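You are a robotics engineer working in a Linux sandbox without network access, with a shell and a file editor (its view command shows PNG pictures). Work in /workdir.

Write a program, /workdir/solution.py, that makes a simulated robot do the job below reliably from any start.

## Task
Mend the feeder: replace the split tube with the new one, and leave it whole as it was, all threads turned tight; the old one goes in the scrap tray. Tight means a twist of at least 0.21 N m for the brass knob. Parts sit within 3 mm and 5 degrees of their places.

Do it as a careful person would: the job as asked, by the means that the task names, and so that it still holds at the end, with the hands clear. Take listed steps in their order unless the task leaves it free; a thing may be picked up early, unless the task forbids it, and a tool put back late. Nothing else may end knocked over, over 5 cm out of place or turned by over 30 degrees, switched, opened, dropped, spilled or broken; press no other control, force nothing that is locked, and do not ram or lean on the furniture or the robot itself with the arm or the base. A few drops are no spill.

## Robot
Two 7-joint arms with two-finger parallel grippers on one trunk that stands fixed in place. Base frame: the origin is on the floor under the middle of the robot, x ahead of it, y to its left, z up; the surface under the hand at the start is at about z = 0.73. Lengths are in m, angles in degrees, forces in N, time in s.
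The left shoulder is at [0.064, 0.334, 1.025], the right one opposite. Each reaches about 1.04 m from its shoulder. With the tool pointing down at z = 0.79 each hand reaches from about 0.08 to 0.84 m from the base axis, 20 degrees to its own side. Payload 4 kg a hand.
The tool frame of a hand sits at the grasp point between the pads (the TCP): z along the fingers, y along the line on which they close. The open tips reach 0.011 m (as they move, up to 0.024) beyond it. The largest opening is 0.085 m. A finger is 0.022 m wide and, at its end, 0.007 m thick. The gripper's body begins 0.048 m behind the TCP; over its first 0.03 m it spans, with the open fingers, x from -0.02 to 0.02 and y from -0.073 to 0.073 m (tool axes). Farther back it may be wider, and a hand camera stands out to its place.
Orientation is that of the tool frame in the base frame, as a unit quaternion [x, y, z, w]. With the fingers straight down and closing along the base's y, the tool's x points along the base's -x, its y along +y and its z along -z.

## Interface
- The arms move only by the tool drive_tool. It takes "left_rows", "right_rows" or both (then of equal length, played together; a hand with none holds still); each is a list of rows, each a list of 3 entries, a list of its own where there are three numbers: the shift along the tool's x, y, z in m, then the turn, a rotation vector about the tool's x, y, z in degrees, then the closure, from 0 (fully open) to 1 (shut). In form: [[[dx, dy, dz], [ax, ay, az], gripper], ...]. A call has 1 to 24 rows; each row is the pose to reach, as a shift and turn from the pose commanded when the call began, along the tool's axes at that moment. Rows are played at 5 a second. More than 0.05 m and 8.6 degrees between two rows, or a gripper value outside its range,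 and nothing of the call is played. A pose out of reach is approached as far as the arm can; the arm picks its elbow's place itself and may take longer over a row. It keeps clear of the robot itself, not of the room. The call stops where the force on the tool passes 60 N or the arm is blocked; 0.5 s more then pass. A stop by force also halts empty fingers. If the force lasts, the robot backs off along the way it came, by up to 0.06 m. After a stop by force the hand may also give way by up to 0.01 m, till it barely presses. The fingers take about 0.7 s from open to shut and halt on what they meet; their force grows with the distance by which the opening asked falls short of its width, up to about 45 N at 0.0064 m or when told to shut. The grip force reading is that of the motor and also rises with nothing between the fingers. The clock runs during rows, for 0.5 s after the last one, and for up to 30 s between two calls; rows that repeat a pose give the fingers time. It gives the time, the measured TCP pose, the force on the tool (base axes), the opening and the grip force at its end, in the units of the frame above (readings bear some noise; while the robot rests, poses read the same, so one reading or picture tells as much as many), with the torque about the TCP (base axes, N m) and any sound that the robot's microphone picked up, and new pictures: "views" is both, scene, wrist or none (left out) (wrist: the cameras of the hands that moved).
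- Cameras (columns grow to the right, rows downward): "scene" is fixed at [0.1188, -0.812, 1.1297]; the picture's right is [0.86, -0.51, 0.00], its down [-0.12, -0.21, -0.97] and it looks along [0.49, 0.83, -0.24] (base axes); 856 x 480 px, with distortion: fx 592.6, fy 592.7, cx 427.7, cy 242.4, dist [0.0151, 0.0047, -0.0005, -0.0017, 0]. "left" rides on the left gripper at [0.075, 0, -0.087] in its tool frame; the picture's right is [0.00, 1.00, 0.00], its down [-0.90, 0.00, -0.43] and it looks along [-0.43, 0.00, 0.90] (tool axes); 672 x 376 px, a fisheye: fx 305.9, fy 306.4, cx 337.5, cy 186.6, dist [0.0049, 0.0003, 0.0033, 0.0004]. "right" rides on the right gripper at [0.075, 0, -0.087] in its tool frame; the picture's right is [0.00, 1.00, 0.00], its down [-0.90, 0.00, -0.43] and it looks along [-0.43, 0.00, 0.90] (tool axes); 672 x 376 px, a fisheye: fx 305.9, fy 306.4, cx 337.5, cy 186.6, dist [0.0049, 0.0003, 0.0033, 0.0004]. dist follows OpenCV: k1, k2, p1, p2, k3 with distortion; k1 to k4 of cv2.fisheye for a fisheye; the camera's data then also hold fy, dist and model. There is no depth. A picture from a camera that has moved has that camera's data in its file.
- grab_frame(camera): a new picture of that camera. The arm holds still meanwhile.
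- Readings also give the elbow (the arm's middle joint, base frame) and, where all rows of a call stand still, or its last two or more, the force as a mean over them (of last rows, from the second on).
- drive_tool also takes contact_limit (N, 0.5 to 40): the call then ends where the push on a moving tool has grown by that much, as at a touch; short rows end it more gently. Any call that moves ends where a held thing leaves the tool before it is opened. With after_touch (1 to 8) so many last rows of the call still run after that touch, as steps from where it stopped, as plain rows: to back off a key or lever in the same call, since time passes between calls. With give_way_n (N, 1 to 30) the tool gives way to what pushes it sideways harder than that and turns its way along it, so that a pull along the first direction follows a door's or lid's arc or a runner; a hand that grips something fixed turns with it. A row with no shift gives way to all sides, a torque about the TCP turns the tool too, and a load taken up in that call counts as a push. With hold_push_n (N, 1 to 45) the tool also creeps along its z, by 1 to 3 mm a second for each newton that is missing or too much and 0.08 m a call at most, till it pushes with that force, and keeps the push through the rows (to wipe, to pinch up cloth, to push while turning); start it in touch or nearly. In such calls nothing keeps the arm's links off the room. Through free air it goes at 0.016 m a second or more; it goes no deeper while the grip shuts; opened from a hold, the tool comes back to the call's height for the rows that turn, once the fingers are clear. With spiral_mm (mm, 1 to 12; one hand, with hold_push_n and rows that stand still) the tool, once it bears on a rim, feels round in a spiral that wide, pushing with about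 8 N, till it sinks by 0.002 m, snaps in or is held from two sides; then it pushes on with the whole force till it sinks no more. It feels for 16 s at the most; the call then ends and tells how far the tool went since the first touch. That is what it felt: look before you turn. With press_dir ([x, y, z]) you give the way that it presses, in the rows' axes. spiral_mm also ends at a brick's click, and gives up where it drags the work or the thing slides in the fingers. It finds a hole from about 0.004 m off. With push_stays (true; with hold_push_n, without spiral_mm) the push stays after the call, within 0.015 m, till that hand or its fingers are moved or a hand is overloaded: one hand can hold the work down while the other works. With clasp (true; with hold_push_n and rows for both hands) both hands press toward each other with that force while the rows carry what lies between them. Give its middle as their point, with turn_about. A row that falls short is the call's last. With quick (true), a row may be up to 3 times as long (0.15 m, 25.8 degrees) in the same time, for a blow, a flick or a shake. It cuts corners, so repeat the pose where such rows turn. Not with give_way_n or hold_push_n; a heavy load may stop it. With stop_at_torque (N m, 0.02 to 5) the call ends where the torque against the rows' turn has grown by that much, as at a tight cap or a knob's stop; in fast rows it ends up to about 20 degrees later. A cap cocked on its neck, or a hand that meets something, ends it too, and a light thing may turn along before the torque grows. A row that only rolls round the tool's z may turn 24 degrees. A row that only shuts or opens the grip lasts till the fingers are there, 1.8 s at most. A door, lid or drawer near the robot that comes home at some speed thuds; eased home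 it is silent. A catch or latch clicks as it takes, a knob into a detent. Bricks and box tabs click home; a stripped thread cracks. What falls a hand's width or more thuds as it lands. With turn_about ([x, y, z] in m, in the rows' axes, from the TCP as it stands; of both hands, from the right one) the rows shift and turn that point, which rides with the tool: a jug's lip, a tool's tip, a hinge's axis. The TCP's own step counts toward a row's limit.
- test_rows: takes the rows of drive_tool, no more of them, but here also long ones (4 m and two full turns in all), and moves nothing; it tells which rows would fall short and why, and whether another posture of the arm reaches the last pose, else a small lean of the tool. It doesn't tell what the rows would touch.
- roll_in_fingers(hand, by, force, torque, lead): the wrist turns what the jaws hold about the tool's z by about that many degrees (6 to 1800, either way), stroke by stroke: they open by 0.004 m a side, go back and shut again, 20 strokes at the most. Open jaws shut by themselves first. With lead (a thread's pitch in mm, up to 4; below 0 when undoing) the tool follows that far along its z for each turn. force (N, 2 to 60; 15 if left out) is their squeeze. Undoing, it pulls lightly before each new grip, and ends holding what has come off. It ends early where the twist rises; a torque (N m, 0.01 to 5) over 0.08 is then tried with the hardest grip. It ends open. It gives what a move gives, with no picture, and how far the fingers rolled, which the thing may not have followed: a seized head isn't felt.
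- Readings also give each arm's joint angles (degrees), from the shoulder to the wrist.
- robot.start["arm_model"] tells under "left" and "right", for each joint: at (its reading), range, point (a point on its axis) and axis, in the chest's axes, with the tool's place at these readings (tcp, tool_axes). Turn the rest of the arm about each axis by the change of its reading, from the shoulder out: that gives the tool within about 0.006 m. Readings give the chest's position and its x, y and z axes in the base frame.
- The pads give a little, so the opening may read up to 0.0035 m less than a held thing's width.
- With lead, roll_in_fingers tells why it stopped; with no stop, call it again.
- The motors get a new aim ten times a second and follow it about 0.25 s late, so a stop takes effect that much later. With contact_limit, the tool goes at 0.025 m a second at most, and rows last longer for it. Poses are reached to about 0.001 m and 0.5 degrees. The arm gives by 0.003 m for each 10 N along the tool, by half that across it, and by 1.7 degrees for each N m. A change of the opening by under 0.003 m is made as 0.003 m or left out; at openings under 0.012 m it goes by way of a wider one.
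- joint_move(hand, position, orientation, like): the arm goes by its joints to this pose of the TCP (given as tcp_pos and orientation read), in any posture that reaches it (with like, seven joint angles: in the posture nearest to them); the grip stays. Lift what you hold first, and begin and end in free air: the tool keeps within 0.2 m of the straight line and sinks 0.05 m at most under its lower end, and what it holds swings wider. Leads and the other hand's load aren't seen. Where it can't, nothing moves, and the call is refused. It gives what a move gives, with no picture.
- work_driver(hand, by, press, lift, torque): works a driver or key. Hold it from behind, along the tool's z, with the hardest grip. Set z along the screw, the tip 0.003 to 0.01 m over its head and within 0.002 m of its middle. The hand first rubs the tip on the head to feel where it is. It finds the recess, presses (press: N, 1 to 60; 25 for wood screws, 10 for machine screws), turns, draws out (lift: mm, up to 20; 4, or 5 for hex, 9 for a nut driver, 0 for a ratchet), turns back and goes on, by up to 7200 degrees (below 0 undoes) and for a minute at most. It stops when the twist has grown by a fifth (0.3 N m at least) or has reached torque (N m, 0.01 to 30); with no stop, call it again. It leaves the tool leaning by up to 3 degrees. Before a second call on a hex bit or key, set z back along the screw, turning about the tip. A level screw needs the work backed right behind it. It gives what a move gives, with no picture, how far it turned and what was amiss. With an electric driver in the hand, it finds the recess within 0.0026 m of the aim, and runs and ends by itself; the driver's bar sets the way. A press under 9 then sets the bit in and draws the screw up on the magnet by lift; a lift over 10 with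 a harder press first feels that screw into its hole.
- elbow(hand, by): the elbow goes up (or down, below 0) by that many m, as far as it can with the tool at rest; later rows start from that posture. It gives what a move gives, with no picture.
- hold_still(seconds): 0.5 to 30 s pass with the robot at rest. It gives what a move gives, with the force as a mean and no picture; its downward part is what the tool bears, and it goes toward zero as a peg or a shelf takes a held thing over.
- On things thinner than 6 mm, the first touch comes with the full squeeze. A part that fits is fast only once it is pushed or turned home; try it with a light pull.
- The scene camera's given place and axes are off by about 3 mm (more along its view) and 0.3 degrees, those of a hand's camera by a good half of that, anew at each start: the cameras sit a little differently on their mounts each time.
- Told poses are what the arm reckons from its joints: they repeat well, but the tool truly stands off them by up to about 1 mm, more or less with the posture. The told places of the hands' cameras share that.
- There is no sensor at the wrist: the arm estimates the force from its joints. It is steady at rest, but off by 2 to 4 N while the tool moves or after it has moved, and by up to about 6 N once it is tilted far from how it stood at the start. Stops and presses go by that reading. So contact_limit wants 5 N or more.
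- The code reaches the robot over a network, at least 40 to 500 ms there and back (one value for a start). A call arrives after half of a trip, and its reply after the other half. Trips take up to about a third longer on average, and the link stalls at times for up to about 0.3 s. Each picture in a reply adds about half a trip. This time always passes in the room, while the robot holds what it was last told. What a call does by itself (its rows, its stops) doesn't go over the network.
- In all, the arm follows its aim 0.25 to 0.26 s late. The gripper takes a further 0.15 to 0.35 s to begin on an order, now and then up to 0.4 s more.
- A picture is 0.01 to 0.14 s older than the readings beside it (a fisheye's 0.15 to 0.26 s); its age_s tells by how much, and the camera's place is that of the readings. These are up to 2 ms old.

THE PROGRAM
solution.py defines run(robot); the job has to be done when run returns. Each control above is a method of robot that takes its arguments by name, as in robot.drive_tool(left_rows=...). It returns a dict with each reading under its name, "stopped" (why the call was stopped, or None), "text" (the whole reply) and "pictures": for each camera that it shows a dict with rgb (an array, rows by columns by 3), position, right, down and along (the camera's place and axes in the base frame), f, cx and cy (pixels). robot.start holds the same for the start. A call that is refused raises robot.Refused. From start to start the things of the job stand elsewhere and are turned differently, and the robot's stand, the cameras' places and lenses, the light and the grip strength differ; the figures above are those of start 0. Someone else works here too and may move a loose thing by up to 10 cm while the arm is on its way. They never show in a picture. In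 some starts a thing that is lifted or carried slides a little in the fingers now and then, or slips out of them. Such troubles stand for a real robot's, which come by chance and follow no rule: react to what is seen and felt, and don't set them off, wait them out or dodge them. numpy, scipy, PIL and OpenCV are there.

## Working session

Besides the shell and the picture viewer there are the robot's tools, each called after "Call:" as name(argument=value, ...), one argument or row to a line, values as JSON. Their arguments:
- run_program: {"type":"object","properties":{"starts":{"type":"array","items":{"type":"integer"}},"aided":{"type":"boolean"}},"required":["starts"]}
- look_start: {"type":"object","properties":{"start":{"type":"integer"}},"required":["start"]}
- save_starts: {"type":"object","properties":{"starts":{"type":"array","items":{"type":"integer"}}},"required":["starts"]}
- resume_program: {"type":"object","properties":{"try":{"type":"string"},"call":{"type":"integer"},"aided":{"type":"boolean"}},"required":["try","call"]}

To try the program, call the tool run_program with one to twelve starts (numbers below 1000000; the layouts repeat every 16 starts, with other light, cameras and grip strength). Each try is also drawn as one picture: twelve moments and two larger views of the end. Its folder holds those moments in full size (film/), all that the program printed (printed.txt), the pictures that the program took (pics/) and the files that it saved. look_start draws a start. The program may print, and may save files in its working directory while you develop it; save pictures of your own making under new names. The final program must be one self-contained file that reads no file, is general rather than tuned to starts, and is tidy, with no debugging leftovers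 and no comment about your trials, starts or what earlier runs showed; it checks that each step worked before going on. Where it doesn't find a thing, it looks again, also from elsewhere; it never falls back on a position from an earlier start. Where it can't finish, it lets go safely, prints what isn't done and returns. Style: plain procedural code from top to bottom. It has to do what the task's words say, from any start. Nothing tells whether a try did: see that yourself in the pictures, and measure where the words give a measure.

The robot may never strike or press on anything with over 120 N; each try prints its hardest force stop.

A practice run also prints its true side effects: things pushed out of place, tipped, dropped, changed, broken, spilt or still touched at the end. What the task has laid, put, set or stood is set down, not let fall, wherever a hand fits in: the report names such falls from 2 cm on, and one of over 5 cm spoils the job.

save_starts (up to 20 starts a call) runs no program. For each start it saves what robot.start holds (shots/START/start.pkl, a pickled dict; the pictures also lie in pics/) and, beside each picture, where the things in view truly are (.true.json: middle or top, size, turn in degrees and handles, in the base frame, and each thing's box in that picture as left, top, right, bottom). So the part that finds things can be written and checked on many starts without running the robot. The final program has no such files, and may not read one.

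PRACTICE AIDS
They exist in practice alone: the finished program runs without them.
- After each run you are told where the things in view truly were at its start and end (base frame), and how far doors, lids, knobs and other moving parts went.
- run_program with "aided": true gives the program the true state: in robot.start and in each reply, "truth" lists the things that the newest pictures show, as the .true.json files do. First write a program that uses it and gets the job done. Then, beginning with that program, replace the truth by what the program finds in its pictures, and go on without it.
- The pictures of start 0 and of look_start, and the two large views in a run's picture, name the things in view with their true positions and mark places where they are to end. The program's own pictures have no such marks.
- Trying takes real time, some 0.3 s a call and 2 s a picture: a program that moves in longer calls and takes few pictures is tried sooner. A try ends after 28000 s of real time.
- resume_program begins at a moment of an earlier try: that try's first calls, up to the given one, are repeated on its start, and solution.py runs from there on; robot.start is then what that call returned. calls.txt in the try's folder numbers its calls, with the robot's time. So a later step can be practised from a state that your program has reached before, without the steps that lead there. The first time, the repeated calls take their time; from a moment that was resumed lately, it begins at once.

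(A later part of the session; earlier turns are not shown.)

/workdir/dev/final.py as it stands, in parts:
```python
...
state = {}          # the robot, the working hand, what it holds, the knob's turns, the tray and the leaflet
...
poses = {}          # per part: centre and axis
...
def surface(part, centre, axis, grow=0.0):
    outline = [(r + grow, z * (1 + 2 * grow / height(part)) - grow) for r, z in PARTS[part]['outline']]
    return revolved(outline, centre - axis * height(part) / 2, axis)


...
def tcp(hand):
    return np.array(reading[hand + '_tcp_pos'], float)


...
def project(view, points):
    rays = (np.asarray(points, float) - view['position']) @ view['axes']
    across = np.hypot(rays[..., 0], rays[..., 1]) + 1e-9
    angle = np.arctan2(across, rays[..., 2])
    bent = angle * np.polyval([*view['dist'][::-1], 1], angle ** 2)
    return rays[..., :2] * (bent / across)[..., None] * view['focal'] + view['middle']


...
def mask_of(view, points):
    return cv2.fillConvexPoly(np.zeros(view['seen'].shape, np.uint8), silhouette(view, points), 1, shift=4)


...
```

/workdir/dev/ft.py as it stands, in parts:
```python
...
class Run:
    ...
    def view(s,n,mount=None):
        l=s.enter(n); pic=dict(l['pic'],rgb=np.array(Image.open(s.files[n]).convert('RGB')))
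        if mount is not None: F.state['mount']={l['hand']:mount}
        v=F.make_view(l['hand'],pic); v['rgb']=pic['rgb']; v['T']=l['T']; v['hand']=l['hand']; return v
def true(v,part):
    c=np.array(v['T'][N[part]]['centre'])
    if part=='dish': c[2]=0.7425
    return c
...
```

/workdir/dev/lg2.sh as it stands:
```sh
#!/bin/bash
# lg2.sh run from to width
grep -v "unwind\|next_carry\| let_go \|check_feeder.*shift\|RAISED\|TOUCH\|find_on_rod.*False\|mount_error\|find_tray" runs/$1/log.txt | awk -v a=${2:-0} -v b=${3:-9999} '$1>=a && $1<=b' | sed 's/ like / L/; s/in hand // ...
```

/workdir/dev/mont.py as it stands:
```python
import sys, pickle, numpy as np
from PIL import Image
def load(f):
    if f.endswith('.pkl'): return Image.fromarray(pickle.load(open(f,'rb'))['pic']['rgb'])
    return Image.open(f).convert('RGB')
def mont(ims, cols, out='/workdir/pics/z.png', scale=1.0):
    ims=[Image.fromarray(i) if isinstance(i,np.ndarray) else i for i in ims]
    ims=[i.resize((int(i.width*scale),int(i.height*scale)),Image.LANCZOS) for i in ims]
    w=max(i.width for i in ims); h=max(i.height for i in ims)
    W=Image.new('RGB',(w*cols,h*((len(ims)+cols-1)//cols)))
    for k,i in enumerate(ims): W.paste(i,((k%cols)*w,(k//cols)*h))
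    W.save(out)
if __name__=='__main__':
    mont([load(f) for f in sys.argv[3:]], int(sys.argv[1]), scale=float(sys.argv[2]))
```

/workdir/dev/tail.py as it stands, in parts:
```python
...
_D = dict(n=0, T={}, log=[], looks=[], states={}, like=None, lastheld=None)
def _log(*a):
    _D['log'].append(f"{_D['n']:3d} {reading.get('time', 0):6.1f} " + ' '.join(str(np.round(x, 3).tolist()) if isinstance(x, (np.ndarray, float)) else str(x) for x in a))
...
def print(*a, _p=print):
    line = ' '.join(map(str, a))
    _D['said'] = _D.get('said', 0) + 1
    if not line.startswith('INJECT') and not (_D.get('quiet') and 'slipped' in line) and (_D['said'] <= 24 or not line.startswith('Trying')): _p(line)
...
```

```bash
cd /workdir && grep " mv " $(ls -d runs/*_start65 | tail -1)/log.txt | sed 's/\.0\b//g; s/, / /g' | cut -c1-150
```

```text
 40   65.2 mv [-0.8 0.8 0 0 0] [1.3 -0.3 1.4] [20 33 -16 78 9 69 -6] [0.509 0.07 0.819] -78 [0 1 0] 0.046
 41   66.1 mv [-0.3 -0.3 0 0 0] [0.6 -0.5 1.6] [21 33 -16 78 9 69 -6] [0.509 0.07 0.819] -78 [-1 -0 1] 0.046
 42   67.1 mv [-0.2 0.6 0 0 0] [-0.3 0.1 1.5] [20 33 -16 78 9 69 -6] [0.509 0.07 0.819] -78 [1 -0 -0] 0.046
 43   69.4 mv [0 0 -35.2 0 0] [-0.7 -0 1] [21 35 -15 82 9 64 -7] [0.509 0.07 0.819] -78 [1 -1 1] 0.046
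 44   70.4 mv [0.5 0 0 0 0] [-0.7 0.1 1.9] [21 35 -15 82 9 64 -7] [0.509 0.07 0.819] -78 [1 -1 1] 0.046
 45   71.4 mv [0 0 0 0 0] [-0.4 0.1 1.8] [21 35 -15 82 9 64 -7] [0.509 0.07 0.819] -78 [1 -1 1] 0.046
 46   72.9 mv [0 0 0 -54.974 0] [0.6 -0.1 1.8] [0 47 -58 81 40 74 25] [0.509 0.07 0.819] -78 [1 -0 0] 0.046
 47   74.5 mv [0 0 0 0 0] [-0.5 -0.1 1.9] [0 47 -58 81 40 74 25] [0.509 0.07 0.819] -78 [-3 -1 -1] 0.03
 48   75.4 mv [-0.5 -0 0 0 0] [0 -0.1 1.9] [0 47 -58 81 40 74 25] [0.509 0.07 0.819] -78 [-1 -1 -2] 0.03
 49   76.8 mv [0 0 0 0 0] [0 -0.1 1.9] [0 47 -58 81 40 74 25] [0.509 0.07 0.819] -78 [-0 -1 -2] 0.046
 50   79 mv [0 0 0 -90 0] [0.3 -0.6 1.7] [-5 62 -85 80 61 90 102] [0.509 0.07 0.819] -78 [0 0 1] 0.046
 51   81.1 mv [0 0 0 0 0] [-0.3 -0.4 1.1] [-5 62 -85 80 61 89 102] [0.509 0.07 0.819] -78 [2 -2 2] 0.03
 52   85.9 mv [0 0 1 290 0] [1 1.2 1.9] [67 51 75 84 -50 82 -106] [0.509 0.07 0.819] -77 [2 4 1] 0.03
 53   88.1 mv [0 0 0 0 0] [0.9 1.1 1.9] [67 51 75 84 -50 81 -106] [0.509 0.07 0.819] -77 [1 -1 1] 0.046
 54   93.2 mv [0 0 0 -290 0] [0.2 0 1.5] [-4 54 -72 80 51 81 108] [0.509 0.07 0.819] -77 [0 -0 1] 0.046
 55   94.8 mv [0 0 0 0 0] [0 0.2 1.7] [-4 54 -72 80 51 81 108] [0.509 0.07 0.819] -77 [1 0 1] 0.03
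 56   99.7 mv [0 0 1 290 0] [1.6 0.2 3.1] [67 52 76 84 -51 83 -105] [0.509 0.07 0.819] -77 [2 2 5] 0.03
 57  101.2 mv [0 0 0 0 0] [-0.1 0 1.1] [67 52 76 84 -50 83 -106] [0.509 0.07 0.819] -77 [1 -1 1] 0.046
 58  106.2 mv [0 0 0 -290 0] [0.3 0.6 1.8] [-5 57 -77 81 55 84 105] [0.509 0.07 0.819] -77 [-0 -0 0] 0.046
 59  107.5 mv [0 0 0 0 0] [0 0.1 1.9] [-5 57 -77 80 55 84 105] [0.509 0.07 0.819] -77 [1 -1 1] 0.03
 60  112.4 mv [0 0 1 290 0] [1.6 0 3.1] [67 52 78 84 -52 84 -105] [0.509 0.07 0.819] -77 [2 1 4] 0.03
 61  114.2 mv [0 0 0 0 0] [1.6 -0.1 3.1] [67 52 78 84 -52 84 -105] [0.509 0.07 0.819] -77 [-2 1 0] 0.046
 62  119 mv [0 0 0 -290 0] [0.8 0.1 1.8] [-4 54 -73 80 51 81 108] [0.509 0.07 0.819] -77 [-1 1 1] 0.046
 63  120.4 mv [0 0 0 0 0] [-0.1 -0.1 1.4] [-4 54 -72 80 51 82 108] [0.509 0.07 0.819] -77 [0 0 1] 0.03
 64  125.3 mv [0 0 1 290 0] [1.6 0.2 2.9] [66 50 72 83 -47 81 -108] [0.509 0.07 0.819] -77 [1 3 2] 0.03
 65  126.7 mv [0 0 0 0 0] [0.2 -0.5 1.9] [66 50 72 83 -47 81 -108] [0.509 0.07 0.819] -77 [-0 -0 2] 0.046
 66  131.6 mv [0 0 0 -290 0] [-0.2 -0.2 1.6] [-5 58 -80 80 57 86 104] [0.509 0.07 0.819] -77 [1 0 1] 0.046
 67  133.2 mv [0 0 0 0 0] [0 -0.3 1.8] [-4 58 -79 80 57 86 104] [0.509 0.07 0.819] -77 [1 1 1] 0.03
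 68  138 mv [0 0 1 290 0] [1.8 -0.1 3] [68 54 80 83 -54 86 -104] [0.509 0.07 0.819] -77 [4 3 4] 0.03
 69  139.5 mv [0 0 0 0 0] [0.2 0 1] [68 54 80 83 -53 86 -103] [0.509 0.07 0.819] -77 [0 -1 2] 0.047
 70  144.4 mv [0 0 0 -290 0] [0.6 0.2 1.4] [-4 55 -75 80 53 83 106] [0.509 0.07 0.819] -77 [0 -0 0] 0.047
 71  145.9 mv [0 0 0 0 0] [-0.3 -0.1 1.8] [-4 55 -75 80 53 83 106] [0.509 0.07 0.819] -77 [0 -2 2] 0.03
 72  150.8 mv [0 0 1 290 0] [1.6 0.4 2.8] [67 51 75 83 -50 83 -106] [0.509 0.07 0.819] -77 [3 1 0] 0.03
 73  152.2 mv [0 0 0 0 0] [0.4 0 0.9] [67 51 75 83 -50 83 -106] [0.509 0.07 0.819] -77 [0 -1 -1] 0.046
 74  157.1 mv [0 0 0 -290 0] [0.3 0.2 1.9] [-5 58 -80 80 57 86 104] [0.509 0.07 0.819] -77 [0 -0 2] 0.046
 75  159.2 mv [0 0 0 0 0] [0.1 -0.2 1.8] [-5 58 -80 80 57 86 104] [0.509 0.07 0.819] -77 [1 -0 3] 0.03
 76  164 mv [0 0 1 290 0] [1.6 0 3] [68 53 78 83 -52 85 -104] [0.509 0.07 0.819] -77 [4 1 3] 0.03
 77  165 mv [0 0 4 0 0] [1.6 0 -1] [68 53 78 83 -52 85 -104] [0.509 0.07 0.819] -77 [5 -0 -4] 0.03
 78  165.9 mv [0 0 -4 0 0] [1.6 0.1 3] [67 53 78 83 -52 85 -104] [0.509 0.07 0.819] -77 [3 0 3] 0.03
 79  167.7 mv [0 0 0 0 0] [1.6 0 3] [67 53 78 83 -52 85 -105] [0.509 0.07 0.819] -77 [0 0 0] 0.046
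 80  172.7 mv [0 0 0 -290 0] [0.3 0.5 1.6] [-5 58 -80 80 57 87 104] [0.509 0.07 0.819] -77 [1 -1 2] 0.046
 81  174 mv [0 0 0 0 0] [0.3 -0.3 1.8] [-5 58 -80 80 57 87 104] [0.509 0.07 0.819] -77 [2 -3 2] 0.029
 82  178.9 mv [0 0 1 290 0] [1.4 -0.4 2.6] [67 52 76 83 -50 84 -106] [0.509 0.07 0.819] -77 [3 1 3] 0.029
 83  179.8 mv [0 0 4 0 0] [1.3 0 0.6] [67 51 76 83 -50 84 -106] [0.509 0.07 0.819] -77 [5 0 -2] 0.029
 84  181.4 mv [0 0 12.6 0 0] [-0.4 -0.2 1.5] [67 50 76 81 -49 86 -107] [0.509 0.07 0.819] -77 [-0 -1 -1] 0.029
 86  182.7 mv [0 0 5.5 0 0] [0.1 0.7 1.5] [67 50 77 81 -48 86 -107] [0.509 0.07 0.819] -77 [-1 -1 -1] 0.029
 87  186.1 mv [-6.5 113 0 -96.681 0] [-0.9 0.6 1.5] [53 34 57 92 -30 70 -9] [0.509 0.07 0.819] -77 [-2 -1 0] 0.029
 88  187.4 mv [0 0 -54.1 0 0] [-0.6 0.3 0.6] [52 37 53 97 -33 63 -6] [0.509 0.07 0.819] -77 [-2 -0 0] 0.029
 89  189.3 mv [-2.2 37.7 0 -32.227 0] [-0.7 -0.4 1.2] [43 33 45 99 -27 59 26] [0.509 0.07 0.819] -77 [-0 -1 -0] 0.029
 91  196.9 mv [0 0 -139 0 0] [-1.2 -0.8 0] [37 46 35 106 -40 40 36] [0.509 0.07 0.819] -77 [1 0 2] 0.029
 92  198.2 mv [0 0 0 0 0] [-1.2 -0.9 0.1] [37 46 35 106 -40 40 36] [0.509 0.07 0.819] -77 [2 -0 1] 0.046
 93  200.8 mv [0 0 200.2 0 0] [-1 0.2 0.7] [45 28 47 94 -22 68 22] [0.509 0.07 0.819] -77 [0 -1 0] 0.046
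```

```bash
cd /workdir && cat >> dev/tail.py <<'E'
_kif = knob_is_free
_move0 = move
def move(hand, *a, **k):
    r = _move0(hand, *a, **k)
    _D.setdefault('zs', []).append(tcp(hand)[2])
    return r
def knob_is_free(hand):
    z = tcp(hand)[2]; _D['zs'] = []
    r = _kif(hand)
    _log('pull', r, round((_D['zs'][0] - z) * 1000, 1), 'undone', round(float(state['undone'])))
    return r
E
cat dev/final.py dev/tail.py dev/inject.py > solution.py; python -c "import solution"
```

```text
(no output)
```

Call:
run_program(
  starts=[72,73,74,75,76,77],
  aided=true,
)

```text
start 72: the program ran to its end; ended at 1179 s after 730 calls; force stops 0; side effects: none; picture: runs/036_start72/film.png
truly, at the start (base frame, m): feeder dish middle [0.514, -0.105, 0.819], turned -150.0 degrees; new tube middle [0.487, -0.343, 0.78], turned -4.0 degrees; copper roof middle [0.514, -0.105, 0.875], turned -150.0 degrees; brass knob middle [0.514, -0.105, 0.909], turned -150.0 degrees; split tube middle [0.514, -0.105, 0.79], turned -150.0 degrees; feeder scrap top [0.63, 0.25, 0.734], turned -90.0 degrees
truly, at the end (base frame, m): feeder dish middle [0.514, -0.105, 0.819], turned -150.0 degrees; new tube middle [0.515, -0.105, 0.79], turned 25.0 degrees; copper roof middle [0.514, -0.104, 0.875], turned -121.0 degrees; brass knob middle [0.514, -0.105, 0.909], turned -20.0 degrees; split tube middle [0.634, 0.253, 0.784], turned -128.0 degrees; feeder scrap top [0.63, 0.25, 0.734], turned -90.0 degrees; scrap tray middle [0.63, 0.25, 0.747], turned -90.0 degrees
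Trying again: the fingers did not close on the collar
Trying again: the fingers met something on their way to the roof
Trying again: the fingers met something on their way to the knob
Trying again: the fingers met something on their way to the knob
Trying again: the fingers met something on their way to the knob
The feeder is mended and the split tube is in the scrap tray.
time 1178 calls 730 spirals 0

start 73: the program ran to its end; ended at 814 s after 507 calls; force stops 0; side effects: none; picture: runs/036_start73/film.png
truly, at the start (base frame, m): feeder dish middle [0.516, -0.145, 0.819], turned -67.0 degrees; new tube middle [0.675, -0.16, 0.78], turned 37.0 degrees; copper roof middle [0.516, -0.145, 0.875], turned -67.0 degrees; brass knob middle [0.516, -0.145, 0.909], turned -67.0 degrees; split tube middle [0.516, -0.145, 0.79], turned -67.0 degrees; feeder scrap top [0.63, 0.15, 0.734], turned -90.0 degrees; scrap tray middle [0.63, 0.15, 0.747], turned -90.0 degrees
truly, at the end (base frame, m): feeder dish middle [0.516, -0.145, 0.819], turned -66.0 degrees; new tube middle [0.517, -0.145, 0.79], turned 64.0 degrees; copper roof middle [0.516, -0.145, 0.875], turned -57.0 degrees; brass knob middle [0.516, -0.145, 0.909], turned 149.0 degrees; split tube middle [0.635, 0.157, 0.784], turned -47.0 degrees; feeder scrap top [0.63, 0.15, 0.734], turned -90.0 degrees
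The feeder is mended and the split tube is in the scrap tray.
time 813 calls 507 spirals 1

start 74: the program ran to its end; ended at 1877 s after 1568 calls; force stops 0; side effects: feeder worn was dropped, not set down; picture: runs/036_start74/film.png
truly, at the start (base frame, m): feeder dish middle [0.603, -0.031, 0.819], turned -106.0 degrees; new tube middle [0.547, -0.201, 0.78], turned -128.0 degrees; wooden collar middle [0.603, -0.031, 0.843], turned -106.0 degrees; copper roof middle [0.603, -0.031, 0.875], turned -106.0 degrees; brass knob middle [0.603, -0.031, 0.909], turned -106.0 degrees; split tube middle [0.603, -0.031, 0.79], turned -106.0 degrees; feeder scrap top [0.63, 0.25, 0.734], turned -90.0 degrees; scrap tray middle [0.63, 0.25, 0.747], turned -90.0 degrees
truly, at the end (base frame, m): feeder dish middle [0.603, -0.031, 0.819], turned -106.0 degrees; new tube middle [0.473, -0.149, 0.757], turned -115.0 degrees; wooden collar middle [0.509, 0.05, 0.741], turned -103.0 degrees; copper roof middle [0.531, -0.179, 0.777], turned -125.0 degrees; brass knob middle [0.577, -0.251, 0.744], turned 170.0 degrees; split tube middle [0.732, 0.052, 0.758], turned 9.0 degrees; feeder scrap top [0.63, 0.25, 0.734], turned -90.0 degrees; scrap tray middle [0.63, 0.25, 0.747], turned -90.0 degrees
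Trying again: the knob is not where it should be
Trying again: the knob is not where it should be
Trying again: the knob is not where it should be
Trying again: the knob is not where it should be
Trying again: the knob is not where it should be
Trying again: the knob is not where it should be
Trying again: the knob is not where it should be
Trying again: the knob is not where it should be
Trying again: the knob is not where it should be
Trying again: the knob is not where it should be
Trying again: the knob is not where it should be
Trying again: the knob is not where it should be
Trying again: the knob is not where it should be
Trying again: the knob is not where it should be
Not done: gave up with nothing on the rod and the knob not tight
time 1877 calls 1568 spirals 0

start 75: the program ran to its end; ended at 332 s after 187 calls; force stops 0; side effects: none; picture: runs/036_start75/film.png
truly, at the start (base frame, m): feeder dish middle [0.597, -0.216, 0.819], turned -85.0 degrees; new tube middle [0.461, -0.302, 0.78], turned 6.0 degrees; copper roof middle [0.597, -0.216, 0.875], turned -85.0 degrees; brass knob middle [0.597, -0.216, 0.909], turned -85.0 degrees; split tube middle [0.597, -0.216, 0.79], turned -85.0 degrees; feeder scrap top [0.63, 0.2, 0.734], turned -90.0 degrees
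truly, at the end (base frame, m): feeder dish middle [0.596, -0.216, 0.819], turned -85.0 degrees; new tube middle [0.461, -0.302, 0.78], turned 6.0 degrees; wooden collar middle [0.597, -0.216, 0.843], turned -82.0 degrees; copper roof middle [0.53, 0.005, 0.751], turned 120.0 degrees; brass knob middle [0.599, -0.38, 0.743], turned -113.0 degrees; split tube middle [0.597, -0.217, 0.79], turned -85.0 degrees; feeder scrap top [0.63, 0.2, 0.734], turned -90.0 degrees
Not done: the roof was not found
time 332 calls 187 spirals 0

start 76: the program ran to its end; ended at 1188 s after 780 calls; force stops 0; side effects: none; picture: runs/036_start76/film.png
truly, at the start (base frame, m): feeder dish middle [0.678, -0.065, 0.819], turned -96.0 degrees; new tube middle [0.629, -0.262, 0.78], turned -63.0 degrees; wooden collar middle [0.678, -0.065, 0.843], turned -96.0 degrees; copper roof middle [0.678, -0.065, 0.875], turned -96.0 degrees; brass knob middle [0.678, -0.065, 0.909], turned -96.0 degrees; split tube middle [0.678, -0.065, 0.79], turned -96.0 degrees; feeder scrap top [0.63, 0.25, 0.734], turned -90.0 degrees; scrap tray middle [0.63, 0.25, 0.747], turned -90.0 degrees
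truly, at the end (base frame, m): feeder dish middle [0.658, -0.083, 0.819], turned -95.0 degrees; new tube middle [0.659, -0.082, 0.79], turned -31.0 degrees; wooden collar middle [0.658, -0.083, 0.843], turned -99.0 degrees; copper roof middle [0.658, -0.083, 0.875], turned -89.0 degrees; brass knob middle [0.658, -0.083, 0.909], turned 74.0 degrees; split tube middle [0.637, 0.253, 0.784], turned -105.0 degrees; feeder scrap top [0.63, 0.25, 0.734], turned -90.0 degrees; scrap tray middle [0.63, 0.25, 0.747], turned -90.0 degrees
Trying again: the new tube has been moved
Trying again: the fingers did not close on the new tube
Trying again: the fingers did not close on the new tube
Trying again: the left hand fell short
Trying again: the left hand fell short
Trying again: the left hand fell short
Trying again: the left hand fell short
Trying again: the left hand fell short
Trying again: the fingers did not close on the new tube
Trying again: the left hand fell short
Trying again: the new tube does not go over the rod
The feeder is mended and the split tube is in the scrap tray.
time 1187 calls 780 spirals 1

start 77: the program ran to its end; ended at 271 s after 132 calls; force stops 0; side effects: feeder knob on the floor; picture: runs/036_start77/film.png
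truly, at the start (base frame, m): feeder dish middle [0.698, -0.168, 0.819], turned -94.0 degrees; new tube middle [0.556, -0.198, 0.78], turned -69.0 degrees; copper roof middle [0.698, -0.168, 0.875], turned -94.0 degrees; brass knob middle [0.698, -0.168, 0.909], turned -94.0 degrees; split tube middle [0.698, -0.168, 0.79], turned -94.0 degrees; feeder scrap top [0.73, 0.15, 0.734], turned -90.0 degrees
truly, at the end (base frame, m): feeder dish middle [0.698, -0.168, 0.819], turned -94.0 degrees; new tube middle [0.556, -0.198, 0.78], turned -69.0 degrees; copper roof middle [0.699, -0.168, 0.875], turned -86.0 degrees; split tube middle [0.698, -0.168, 0.79], turned -94.0 degrees; feeder scrap top [0.73, 0.15, 0.734], turned -90.0 degrees
Not done: the knob was not found
time 271 calls 132 spirals 0
```

```bash
cd /workdir && grep -h " pull " runs/036*/log.txt | awk '{printf "%s:%s ", $4, $5}'; echo; dev/lg2.sh 036_start77 80 140 170; echo ======; dev/lg2.sh 036_start75 110 190 170
```

```text
False:0.0 True:3.8 False:0.4 False:0.0 True:3.0 False:0.0 False:0.0 True:4.2 False:0.0 True:4.2 False:0.0 True:4.9 False:0.3 False:0.0 True:4.0 
 80  173.7 pull False 0.0 undone 2030
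 86  189.9 MOVED brass knob [0.699, -0.168, 0.917] [0.699, -0.168, 0.921] 0
 86  189.9 pull True 4.0 undone 2160
 87  191.5 pick knob table True right [0.698, -0.168, 0.948, 339.691, 0.0] later 0 err [0.7, -0.2, -0.1] tilt 0 [3.7, 59.3, -41.3, 35.6, 34.4, 92.0, 133.4] 
 90  195.0   ! ['heard: thud'] [0.668, -0.149, 0.953]
 91  196.6 INJECT knob [0.668, -0.149, 0.953]
 95  204.5 recover the knob slipped out of the fingers 
112  234.3 examine knob [0.524, -0.228]
======
110  206.4 INJECT roof [0.551, -0.132, 0.974]
114  214.0 recover the roof slipped out of the fingers 
120  218.8 examine roof [0.524, 0.0]
128  231.1   sighting roof 0.336 [0.531, 0.005, 0.751] [0.0, 0.0, 1.0] err [0.8, 0.0, 0.0] tilt 180
134  240.9 examine roof [0.528, 0.004]
143  254.1   sighting roof 0.332 [0.53, 0.005, 0.751] [0.0, 0.0, 1.0] err [0.1, -0.3, 0.0] tilt 180
149  265.6 examine roof [0.528, 0.004]
158  279.5   sighting roof 0.325 [0.53, 0.004, 0.751] [0.0, 0.0, 1.0] err [-0.2, -0.9, 0.0] tilt 180
158  279.5 examine roof [0.956, 0.436]
167  295.0   sighting roof 0.313 [1.001, 0.424, 0.751] [0.0, 0.0, 1.0] err [470.9, 419.0, 0.0] tilt 180
173  305.8 examine roof [0.532, -0.008]
181  320.1   sighting roof 0.371 [0.53, 0.007, 0.751] [0.0, 0.0, 1.0] err [0.3, 1.7, 0.0] tilt 180
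```

```bash
cd /workdir && dev/lg2.sh 036_start74 80 380 170
```

```text
 82  162.7 MOVED brass knob [0.603, -0.031, 0.917] [0.603, -0.032, 0.921] 0
 82  162.7 pull True 4.2 undone 2160
 83  164.2 pick knob table True right [0.603, -0.031, 0.948, 354.514, 0.0] later 0 err [1.0, -0.1, -0.3] tilt 0 [9.0, 58.5, -61.6, 51.2, 48.6, 90.4, 122.1] 
 86  167.2   ! ['heard: thud'] [0.613, -0.094, 0.952]
 87  168.4 INJECT knob [0.613, -0.094, 0.952]
 91  175.2 recover the knob slipped out of the fingers 
 97  182.2 examine knob [0.628, -0.188]
105  192.0   sighting knob 0.81 [0.627, -0.189, 0.741] [0.165, 0.976, 0.145] err [-0.9, -0.1, -4.0] tilt 86
105  192.0 find knob [0.627, -0.189, 0.741] [0.165, 0.976, 0.145] err [-0.9, -0.1, -4.0] tilt 86 astray 
110  198.5 check roof shift 0.6 L0.957 err [-0.3, 1.3, 0.0] tilt 0 rod 
112  199.6 check roof shift 0.4 L0.945 err [-0.7, 1.2, 0.0] tilt 0 rod 
118  207.6 pick roof table True right [0.602, -0.029, 0.918, 209.519, 0.0] later 0 err [0.6, 0.3, -0.4] tilt 0 [49.6, 55.6, 54.5, 56.7, -42.2, 85.0, 22.8] 
121  211.2 MOVED new tube [0.547, -0.201, 0.78] [0.471, -0.155, 0.758] 90
122  212.5 MOVED new tube [0.471, -0.155, 0.758] [0.473, -0.149, 0.757] 90
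122  212.5 INJECT roof [0.624, -0.199, 0.975]
126  219.7 recover the roof slipped out of the fingers 
134  230.4 examine roof [0.532, -0.172]
142  241.9   sighting roof 0.866 [0.53, -0.178, 0.776] [0.349, -0.194, 0.917] err [-1.1, 1.3, -1.3] tilt 24
142  241.9 find roof [0.53, -0.178, 0.776] [0.349, -0.194, 0.917] err [-1.1, 1.3, -1.3] tilt 24 astray 
147  248.6 check collar shift 0.9 L0.866 err [0.2, 2.2, 0.0] tilt 0 rod 
149  249.7 check collar shift 1.2 L0.913 err [1.3, 1.9, 0.0] tilt 0 rod 
155  257.6 pick collar table True right [0.604, -0.029, 0.875, 209.55, 0.0] later 0 err [2.1, -0.5, 0.5] tilt 0 [46.4, 54.9, 42.4, 60.3, -34.5, 76.0, 20.2] 
159  263.0   ! ['heard: thud'] [0.512, 0.053, 0.8]
160  264.6 INJECT collar [0.512, 0.053, 0.8]
164  273.2 recover the collar slipped out of the fingers 
170  278.9 examine collar [0.512, 0.052]
178  288.9   sighting collar 0.849 [0.509, 0.051, 0.741] [0.0, 0.0, 1.0] err [-0.2, 1.0, 0.0] tilt 0
178  288.9 find collar [0.509, 0.051, 0.741] [0.0, 0.0, 1.0] err [-0.2, 1.0, 0.0] tilt 0 table 
183  294.3 check split tube shift 1.6 L0.871 err [0.0, 0.9, 0.0] tilt 0 rod 
185  295.6 check split tube shift 1.5 L0.852 err [-0.7, -0.4, 0.0] tilt 0 rod 
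192  305.2 pick split tube tray True left [0.602, -0.032, 0.835, 106.099, 40.0] later 40 err [0.5, 1.0, 0.3] tilt 0 [-8.9, 60.5, -52.0, 90.3, 29.1, 20.1, 34.4] 
195  309.4   ! ['heard: thud'] [0.614, 0.088, 1.014]
196  311.1 INJECT split tube [0.614, 0.088, 1.014]
197  314.7 MOVED split tube [0.741, 0.054, 0.758] [0.732, 0.052, 0.758] 90
200  318.4 recover the split tube slipped out of the fingers 
207  328.6 examine split tube [0.72, 0.092]
215  340.0   sighting split tube 0.842 [0.732, 0.054, 0.758] [-0.157, 0.988, 0.0] err [-0.2, 1.7, 0.0] tilt 90
215  340.0 find split tube [0.732, 0.054, 0.758] [-0.157, 0.988, 0.0] err [-0.2, 1.7, 0.0] tilt 90 astray cpu 3.7
221  352.5 check knob shift 1.0 L0.822 err [-1.9, -0.3, -4.0] tilt 86 astray 
223  354.2 check knob shift 4.1 L0.92 err [0.3, -3.7, -4.0] tilt 86 astray 
231  363.2 pick knob table True right [0.63, -0.185, 0.768, 259.641, -21.657] later 60 err [-1.7, 0.0, 4.5] tilt 87 [39.0, 66.5, 38.5, 59.2, -16.4, 72.2, 68.5] 
235  368.2 INJECT knob [0.631, -0.239, 0.843]
239  376.0 recover the knob slipped out of the fingers 
247  387.0 examine knob [0.58, -0.252]
255  397.4   sighting knob 0.717 [0.575, -0.249, 0.753] [-0.158, 0.262, 0.952] err [-2.2, 2.2, 8.9] tilt 180
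255  397.4 find knob [0.575, -0.249, 0.753] [-0.158, 0.262, 0.952] err [-2.2, 2.2, 8.9] tilt 180 astray 
256  397.4   ! test_rows ['right hand would fall short: row 15, 16, 17, 18, 19, 20, 21, 22, 23, 24 (row 15: joint 6, 7 at its end; short by 0.002 m and 49'] [0.581, -0.25
257  397.4   ! test_rows ['right hand would fall short: row 15, 16, 17, 18, 19, 20, 21, 22, 23, 24 (row 15: joint 6, 7 at its end; short by 0.001 m and 51'] [0.581, -0.25
258  397.4   ! test_rows ['right hand would fall short: row 15, 16, 17, 18, 19, 20, 21, 22, 23, 24 (row 15: joint 6, 7 at its end; short by 0.001 m and 54'] [0.581, -0.25
267  406.3 recover the knob is not where it should be 
275  417.9 examine knob [0.58, -0.252]
283  427.1   sighting knob 0.742 [0.576, -0.25, 0.743] [0.0, 0.0, -1.0] err [-1.2, 0.9, -0.5] tilt 180
283  427.1 find knob [0.576, -0.25, 0.743] [0.0, 0.0, -1.0] err [-1.2, 0.9, -0.5] tilt 180 astray 
284  427.1   ! test_rows ['right hand would fall short: row 15, 16, 17, 18, 19, 20, 21, 22, 23, 24 (row 15: joint 6, 7 at its end; short by 0.001 m and 83'] [0.579, -0.25
293  436.6 recover the knob is not where it should be 
299  444.0 examine knob [0.58, -0.248]
307  454.9   sighting knob 0.717 [0.577, -0.249, 0.743] [0.0, 0.0, -1.0] err [-0.5, 1.7, -0.5] tilt 180
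307  454.9 find knob [0.577, -0.249, 0.743] [0.0, 0.0, -1.0] err [-0.5, 1.7, -0.5] tilt 180 astray 
308  454.9   ! test_rows ['right hand would fall short: row 15, 16, 17, 18, 19, 20, 21, 22, 23, 24 (row 15: joint 6, 7 at its end; short by 0.002 m and 83'] [0.579, -0.24
317  464.4 recover the knob is not where it should be 
323  471.0 examine knob [0.58, -0.252]
331  482.0   sighting knob 0.732 [0.576, -0.25, 0.743] [0.0, 0.0, -1.0] err [-0.6, 1.1, -0.5] tilt 180
331  482.0 find knob [0.576, -0.25, 0.743] [0.0, 0.0, -1.0] err [-0.6, 1.1, -0.5] tilt 180 astray 
332  482.0   ! test_rows ['right hand would fall short: row 15, 16, 17, 18, 19, 20, 21, 22, 23, 24 (row 15: joint 6, 7 at its end; short by 0.002 m and 83'] [0.578, -0.25
341  492.3 recover the knob is not where it should be 
347  499.1 examine knob [0.58, -0.252]
355  509.5   sighting knob 0.734 [0.576, -0.25, 0.743] [0.0, 0.0, -1.0] err [-0.8, 1.0, -0.5] tilt 180
355  509.5 find knob [0.576, -0.25, 0.743] [0.0, 0.0, -1.0] err [-0.8, 1.0, -0.5] tilt 180 astray 
356  509.5   ! test_rows ['right hand would fall short: row 15, 16, 17, 18, 19, 20, 21, 22, 23, 24 (row 15: joint 6, 7 at its end; short by 0.002 m and 83'] [0.578, -0.25
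365  519.7 recover the knob is not where it should be 
371  526.5 examine knob [0.576, -0.252]
379  536.6   sighting knob 0.745 [0.576, -0.249, 0.743] [0.0, 0.0, -1.0] err [-0.6, 1.5, -0.5] tilt 180
379  536.6 find knob [0.576, -0.249, 0.743] [0.0, 0.0, -1.0] err [-0.6, 1.5, -0.5] tilt 180 astray 
380  536.6   ! test_rows ['right hand would fall short: row 15, 16, 17, 18, 19, 20, 21, 22, 23, 24 (row 15: joint 6, 7 at its end; short by 0.002 m and 83'] [0.575, -0.25
```

```bash
cd /workdir && for d in runs/02[46]_* runs/032_*; do grep -B3 -A12 "recover the .* slipped" $d/log.txt | grep "slipped\|thud\|examine.*True\| find \|find_on_rod.*True" | grep -v RAISED | cut -c1-150 | sed "s|^|${d: -11} |"; done; dev/lg2.sh 036_start74 256 268 200;  grep -n RAISED runs/036_start74/log.txt | sed -n 1,12p | cut -c1-150
```

```text
024_start17 133  268.2   ! drive_tool ['heard: thud', 'stopped in row 7 (left hand): the held thing left the tool'] [0.645, 0.133, 0.953]
024_start17 137  276.4 recover the collar slipped out of the fingers 
024_start17 150  294.5 examine collar [0.628, 0.136] True like 0.869 [0.623, 0.135, 0.741] [0.0, 0.0, 1.0] err [0.3, 0.4, 0.0] tilt 0 table 
024_start25 265  458.7   ! drive_tool ['heard: thud', 'stopped in row 8 (right hand): the held thing left the tool'] [0.562, -0.3, 0.948]
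024_start25 269  466.5 recover the knob slipped out of the fingers 
024_start25 283  484.6 examine knob [0.596, -0.448] True like 0.793 [0.595, -0.445, 0.745] [-0.554, 0.832, 0.0] err [0.4, -0.5, -0.2] tilt 88 astray 
024_start25 326  549.7 recover the knob slipped out of the fingers 
024_start25 340  568.5 examine knob [0.576, -0.308] True like 0.844 [0.575, -0.309, 0.743] [0.0, 0.0, 1.0] err [1.0, -0.0, 0.5] tilt 0 table 
024_start28 269  433.8 recover the knob slipped out of the fingers 
024_start28 283  452.5 examine knob [0.44, -0.068] True like 0.871 [0.439, -0.066, 0.745] [0.917, 0.4, 0.0] err [-1.6, -0.4, -0.2] tilt 86 astray 
024_start43 271  419.0   ! drive_tool ['heard: thud', 'stopped in row 5 (right hand): the held thing left the tool'] [0.598, -0.279, 0.951]
024_start43 275  426.1 recover the knob slipped out of the fingers 
024_start43 289  442.3 examine knob [0.644, -0.488] True like 0.834 [0.648, -0.491, 0.743] [0.0, 0.0, 1.0] err [-0.4, -0.5, 0.5] tilt 0 table 
032_start62 138  246.7   ! drive_tool ['heard: thud', 'stopped in row 5 (right hand): the held thing left the tool'] [0.52, -0.26, 0.842]
032_start62 142  254.6 recover the collar slipped out of the fingers 
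032_start62 156  273.7 find collar [0.513, -0.263, 0.741] [0.0, 0.0, 1.0] err [0.5, 0.2, 0.0] tilt 0 table 
032_start62 283  445.4 recover the knob slipped out of the fingers 
032_start62 297  461.7 find knob [0.625, -0.286, 0.743] [0.0, 0.0, 1.0] err [-0.1, 0.4, 0.5] tilt 0 table 
256  397.4   ! test_rows ['right hand would fall short: row 15, 16, 17, 18, 19, 20, 21, 22, 23, 24 (row 15: joint 6, 7 at its end; short by 0.002 m and 49'] [0.581, -0.253, 0.87]
257  397.4   ! test_rows ['right hand would fall short: row 15, 16, 17, 18, 19, 20, 21, 22, 23, 24 (row 15: joint 6, 7 at its end; short by 0.001 m and 51'] [0.581, -0.253, 0.87]
258  397.4   ! test_rows ['right hand would fall short: row 15, 16, 17, 18, 19, 20, 21, 22, 23, 24 (row 15: joint 6, 7 at its end; short by 0.001 m and 54'] [0.581, -0.253, 0.87]
267  406.3 recover the knob is not where it should be 
89:263  402.1 check RAISED the knob is not where it should be like 0.038
90:263  402.1 pick RAISED the knob is not where it should be like 0.038
100:289  432.3 check RAISED the knob is not where it should be like -0.019
101:289  432.3 pick RAISED the knob is not where it should be like -0.019
110:313  460.1 check RAISED the knob is not where it should be like -0.02
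111:313  460.1 pick RAISED the knob is not where it should be like -0.02
120:337  487.9 check RAISED the knob is not where it should be like -0.013
121:337  487.9 pick RAISED the knob is not where it should be like -0.013
130:361  515.4 check RAISED the knob is not where it should be like -0.02
131:361  515.4 pick RAISED the knob is not where it should be like -0.02
140:385  542.6 check RAISED the knob is not where it should be like -0.0
141:385  542.6 pick RAISED the knob is not where it should be like -0.0
```

```bash
cd /workdir/dev && cat > g6.py <<'E'
from ft import *
r=Run('/workdir/runs/036_start74')
ims=[]
for n in (283,289):
    v=r.view(n); im=v['rgb'].copy(); uv=F.project(v,F.surface('knob',*F.poses['knob']))
    cv2.polylines(im,[cv2.convexHull(np.int32(uv*16))],True,(0,0,255),1,cv2.LINE_AA,4); ims.append(im)
    print(v['hand'],v['tcp'],v['tool'].round(2),v['position'].round(3))
Image.fromarray(np.hstack(ims)).save('/workdir/pics/z.png')
E
python g6.py
```

```text
right [ 0.5788 -0.2513  0.8698] [[-0.01 -1.   -0.  ]
 [-1.    0.01 -0.  ]
 [ 0.    0.   -1.  ]] [ 0.579 -0.326  0.958]
right [ 0.5791 -0.2581  0.9597] [[ 0.43 -0.87 -0.25]
 [-0.75 -0.49  0.43]
 [-0.5   0.   -0.87]] [ 0.634 -0.352  0.999]
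```

View /workdir/pics/z.png

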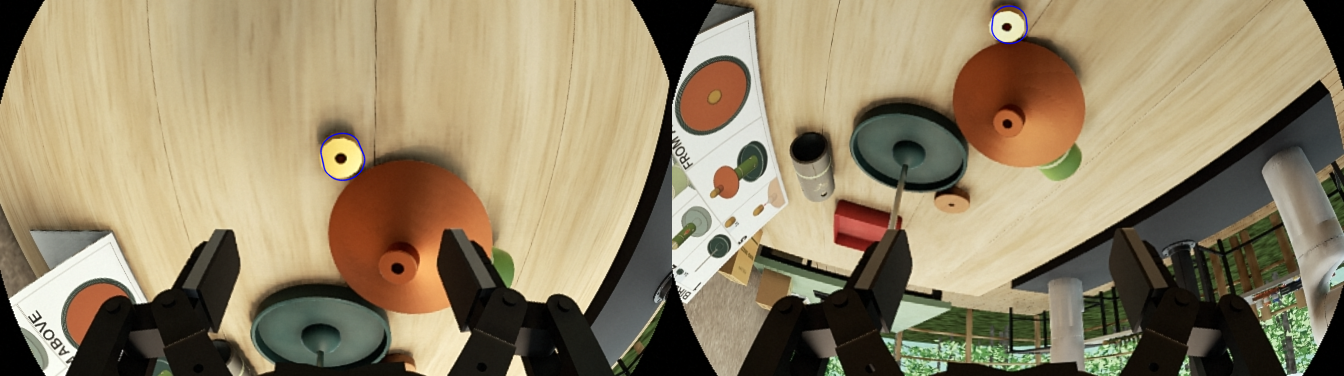

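```bash
cd /workdir/dev && cat > g7.py <<'E'
from ft import *
from scipy.cluster.vq import kmeans2
def cols(v):
    rgb = np.log(cv2.GaussianBlur(np.float32(v['rgb']), (0, 0), 0.7) + 8)
    return np.dstack([rgb[..., 0] - rgb[..., 1], rgb[..., 1] - rgb[..., 2], rgb[..., 1]])-F.state['white']
r=Run('/workdir/runs/036_start74')
for n in (251,253,255,263,283,289,313):
    v=r.view(n); m=(F.mask_of(v,F.surface('knob',true(v,'knob'),-F.UP,-0.003))>0)&v['seen']
    x=cols(v)[m]*[1,1,.3]; ce,l=kmeans2(x,3,minit='++',seed=1)
    print(n,F.state['white'].round(2),' '.join(f"{np.round(ce[i]/[1,1,.3],2).tolist()}:{(l==i).mean():.2f} {np.median(v['rgb'][m][l==i],axis=0)}" for i in np.argsort(-ce[:,2])))
# how bright do table and paper get
import glob
for d in sorted(glob.glob('/workdir/runs/032_*')):
    r=Run(d); out=[]
    for n in list(r.looks)[2:40:6]:
        v=r.view(n); c=cols(v); out.append(int(((c[...,2]>0.22)&(c[...,1]>-0.12)&v['seen']).sum()))
    print(d[-2:],F.state['white'].round(2),out)
E
python g7.py
```

```text
251 [0.09 0.25 5.28] [0.04, 0.38, 0.04]:0.87 [229. 202. 103.] [0.25, 0.6, -1.01]:0.09 [102.  78.  27.] [0.7, 0.2, -2.68]:0.04 [15.5  2.5  0. ]
253 [0.09 0.25 5.27] [0.17, 0.33, -0.72]:0.07 [113.  84.  43.] [0.23, 0.64, -0.84]:0.86 [106.  76.  27.] [0.73, 0.65, -2.09]:0.07 [44. 13.  0.]
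255 [0.09 0.25 5.23] [-0.03, 0.15, 0.24]:0.40 [246. 231. 151.] [0.01, 0.32, 0.09]:0.54 [238. 215. 119.] [0.46, 0.2, -2.55]:0.06 [13.  2.  0.]
263 [0.08 0.23 5.25] [-0.06, -0.01, 0.21]:0.88 [242. 238. 190.] [0.16, 0.3, -0.76]:0.09 [98. 70. 30.] [0.88, 0.42, -2.2]:0.03 [44.5  8.5  0. ]
283 [0.09 0.25 5.28] [-0.03, 0.2, 0.22]:0.41 [255. 238. 149.] [0.03, 0.34, 0.06]:0.53 [247. 221. 118.] [0.7, 0.5, -2.1]:0.06 [40. 10.  0.]
289 [0.07 0.22 5.27] [-0.06, -0.03, 0.17]:0.85 [237. 236. 196.] [0.3, 0.42, -0.91]:0.12 [113.   70.5  25.5] [1.1, 0.26, -2.45]:0.03 [46.  5.  0.]
313 [0.07 0.22 5.25] [-0.06, -0.03, 0.17]:0.85 [233. 232. 192.] [0.29, 0.44, -0.87]:0.12 [110.   68.5  24.5] [1.03, 0.36, -2.31]:0.04 [47.  7.  0.]
60 [0.11 0.24 5.2 ] [12, 0, 0, 0, 0, 0, 0]
61 [0.07 0.25 5.2 ] [10, 0, 0, 0, 3, 0, 0]
62 [0.13 0.25 5.22] [0, 0, 98, 0, 0, 0, 0]
63 [0.11 0.18 5.35] [0, 0, 0, 0, 0, 0, 0]
64 [0.17 0.3  5.27] [0, 0, 0, 0, 0, 0, 0]
65 [0.14 0.25 5.25] [11, 0, 0, 0, 0, 0, 0]
66 [0.11 0.24 5.32] [0, 0, 0, 0, 0, 0, 0]
67 [0.05 0.16 5.5 ] [0, 0, 0, 0, 0, 0, 0]
68 [0.1  0.25 5.31] [0, 0, 0, 0, 0, 0, 0]
69 [0.08 0.16 5.44] [0, 0, 0, 0, 0, 0, 0]
70 [0.12 0.21 5.34] [6, 0, 0, 0, 0, 0, 0]
71 [0.13 0.24 5.42] [0, 0, 0, 0, 0, 0, 0]
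```

```bash
cd /workdir && dev/lg2.sh 036_start76 200 620 150 | grep -v " check \|examine\|sighting" | head -70
```

```text
209  337.2 pick new tube rod True right [0.572, -0.316, 0.828, 232.099, 40.0] later 40 err [-0.7, 0.6, 0.0] tilt 0 [-19.3, 40.5, 1.8, 112.7, -74.8, 41
213  342.0 INJECT new tube [0.628, -0.18, 0.865]
217  349.7 recover the new tube slipped out of the fingers 
231  366.5 find new tube [0.6, -0.137, 0.766] [-0.58, 0.815, 0.0] err [-1.2, -0.8, 1.7] tilt 82 astray cpu 3.7
246  386.9 MOVED new tube [0.601, -0.137, 0.764] [0.608, -0.135, 0.772] 81
246  386.9 pick roof table True right [0.534, -0.145, 0.794, 202.044, 0.0] later 0 err [-1.0, 0.6, -0.3] tilt 0 [45.1, 48.8, 40.5, 93.4, -38.1, 52.6, 
248  388.3 MOVED new tube [0.608, -0.135, 0.772] [0.651, -0.115, 0.778] 102
249  390.6 MOVED new tube [0.651, -0.115, 0.778] [0.656, -0.112, 0.777] 101
266  414.7 recover the new tube has been moved 
280  431.8 MOVED new tube [0.649, -0.116, 0.776] [0.661, -0.114, 0.781] 91
281  433.9 MOVED new tube [0.661, -0.114, 0.781] [0.652, -0.114, 0.776] 100
286  445.5 recover the fingers did not close on the new tube 
301  463.6 find new tube [0.65, -0.112, 0.779] [-0.553, 0.833, 0.0] err [-0.8, 1.2, 2.7] tilt 100 astray cpu 3.7
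302  463.6   ! test_rows ['right hand would fall short: row 16, 17, 18, 19, 20, 21, 22, 23, 24 (row 16: joint 7 at its end; short by 0.001 m and 47.0 
303  463.6   ! test_rows ['right hand would fall short: row 12, 13, 14, 15, 16, 17, 18, 19, 20, 21, 22, 23, 24 (row 12: joint 6 at its end; short by 0
321  494.4 MOVED feeder dish [0.667, -0.071, 0.819] [0.663, -0.075, 0.819] 0
321  494.4 MOVED new tube [0.649, -0.114, 0.775] [0.652, -0.115, 0.78] 92
322  496.6 MOVED new tube [0.652, -0.115, 0.78] [0.641, -0.118, 0.776] 100
324  500.0   ! ['left hand out of reach, approached as far as the arm can: row 6 (row 6: joint 4 at its end; short by 0.007 m and 1.0 degrees)'] [0.62
326  502.1   ! ['left hand out of reach, approached as far as the arm can: row 1 (row 1: joint 4 at its end; short by 0.005 m and 1.0 degrees)'] [0.62
328  503.7   ! ['left hand out of reach, approached as far as the arm can: row 1 (row 1: joint 4 at its end; short by 0.004 m and 1.0 degrees)'] [0.62
330  505.9   ! ['left hand out of reach, approached as far as the arm can: row 1 (row 1: joint 4 at its end; short by 0.003 m and 1.0 degrees)'] [0.62
334  510.8   ! ['left hand out of reach, approached as far as the arm can: row 1 (row 1: joint 4 at its end; short by 0.021 m and 0.0 degrees)'] [0.62
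338  514.7   ! ['left hand out of reach, approached as far as the arm can: row 1 (row 1: joint 4 at its end; short by 0.018 m and 0.0 degrees)'] [0.62
339  524.0 recover the left hand fell short 
354  543.1 find new tube [0.641, -0.116, 0.778] [-0.57, 0.821, -0.0] err [-0.4, 1.7, 2.1] tilt 99 astray cpu 3.9
365  559.1 MOVED feeder dish [0.663, -0.075, 0.819] [0.658, -0.077, 0.819] 0
365  559.1 MOVED new tube [0.641, -0.118, 0.776] [0.637, -0.121, 0.776] 99
372  572.1 MOVED feeder dish [0.658, -0.077, 0.819] [0.657, -0.081, 0.819] 0
372  572.1 MOVED new tube [0.637, -0.121, 0.776] [0.645, -0.117, 0.78] 92
373  574.2 MOVED new tube [0.645, -0.117, 0.78] [0.633, -0.122, 0.775] 99
377  581.9 recover the fingers did not close on the new tube 
391  602.0 find new tube [0.632, -0.12, 0.778] [-0.592, 0.806, 0.0] err [-0.7, 1.6, 2.8] tilt 99 astray cpu 3.9
408  626.3 MOVED new tube [0.634, -0.124, 0.775] [0.638, -0.129, 0.776] 100
409  627.7 pick new tube table True left [0.611, -0.094, 0.792, 127.91, 60.0] later -30 err [-2.8, -0.4, -8.9] tilt 100 [1.8, 68.4, -42.4, 105.4, 3.5,
410  627.7   ! test_rows ['left hand would fall short: row 16, 17, 18 (row 16: joint 6 at its end; short by 0.005 m and 3.0 degrees; another posture o
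414  633.8   ! ['left hand out of reach, approached as far as the arm can: row 1 (row 1: joint 6 at its end; short by 0.007 m and 2.0 degrees)'] [0.44
414  633.8 recover the left hand fell short 
420  640.9 MOVED new tube [0.438, -0.078, 0.784] [0.443, -0.085, 0.78] 0
439  664.6 pick new tube rod True right [0.443, -0.085, 0.827, 263.346, 40.0] later 40 err [-1.0, 0.4, -0.4] tilt 0 [17.0, 37.7, 13.3, 123.2, -83.1, 4
449  677.0 recover the new tube does not go over the rod 
482  720.6 pick new tube rod True right [0.521, -0.165, 0.827, 250.431, 40.0] later 40 err [-1.2, 1.0, -1.2] tilt 0 [-25.3, 44.3, -31.7, 116.0, -55.1,
493  738.6 push_over_rod new tube dz -0.1 err [-0.9, 0.9, -0.6] tilt 1 
513  763.0 pick collar rod True right [0.52, 0.039, 0.772, 219.403, 0.0] later 0 err [-0.4, -0.0, -0.4] tilt 0 [38.0, 53.9, -1.4, 74.0, 1.7, 51.8, -0.
517  767.7   ! ['heard: thud'] [0.564, -0.001, 0.952]
518  769.3 INJECT collar [0.564, -0.001, 0.952]
522  776.4 recover the collar slipped out of the fingers 
536  793.7 find collar [0.593, 0.013, 0.741] [0.0, 0.0, 1.0] err [-0.1, -0.8, 0.0] tilt 0 table 
549  819.2 pick collar rod True right [0.593, 0.013, 0.772, 283.28, 0.0] later 0 err [-1.0, -0.7, 0.5] tilt 0 [28.9, 59.7, -8.5, 60.7, 8.4, 60.1, 66.1
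552  823.5   ! ['heard: thud'] [0.622, -0.031, 0.954]
553  825.1 INJECT collar [0.622, -0.031, 0.954]
557  832.3 recover the collar slipped out of the fingers 
572  849.3 find collar [0.6, -0.016, 0.751] [-0.403, 0.666, 0.628] err [-0.5, -2.7, -3.9] tilt 59 astray 
587  870.9 pick collar table True left [0.594, -0.002, 0.777, 123.459, 41.118] later -10 err [-1.2, -0.2, 3.8] tilt 58 [-1.8, 57.0, -35.6, 105.0, -8.3
591  876.2 INJECT collar [0.562, 0.059, 0.807]
596  885.3 recover the collar slipped out of the fingers 
612  908.1 find collar [0.57, 0.045, 0.741] [0.0, 0.0, 1.0] err [0.3, -0.1, 0.0] tilt 0 table 
```

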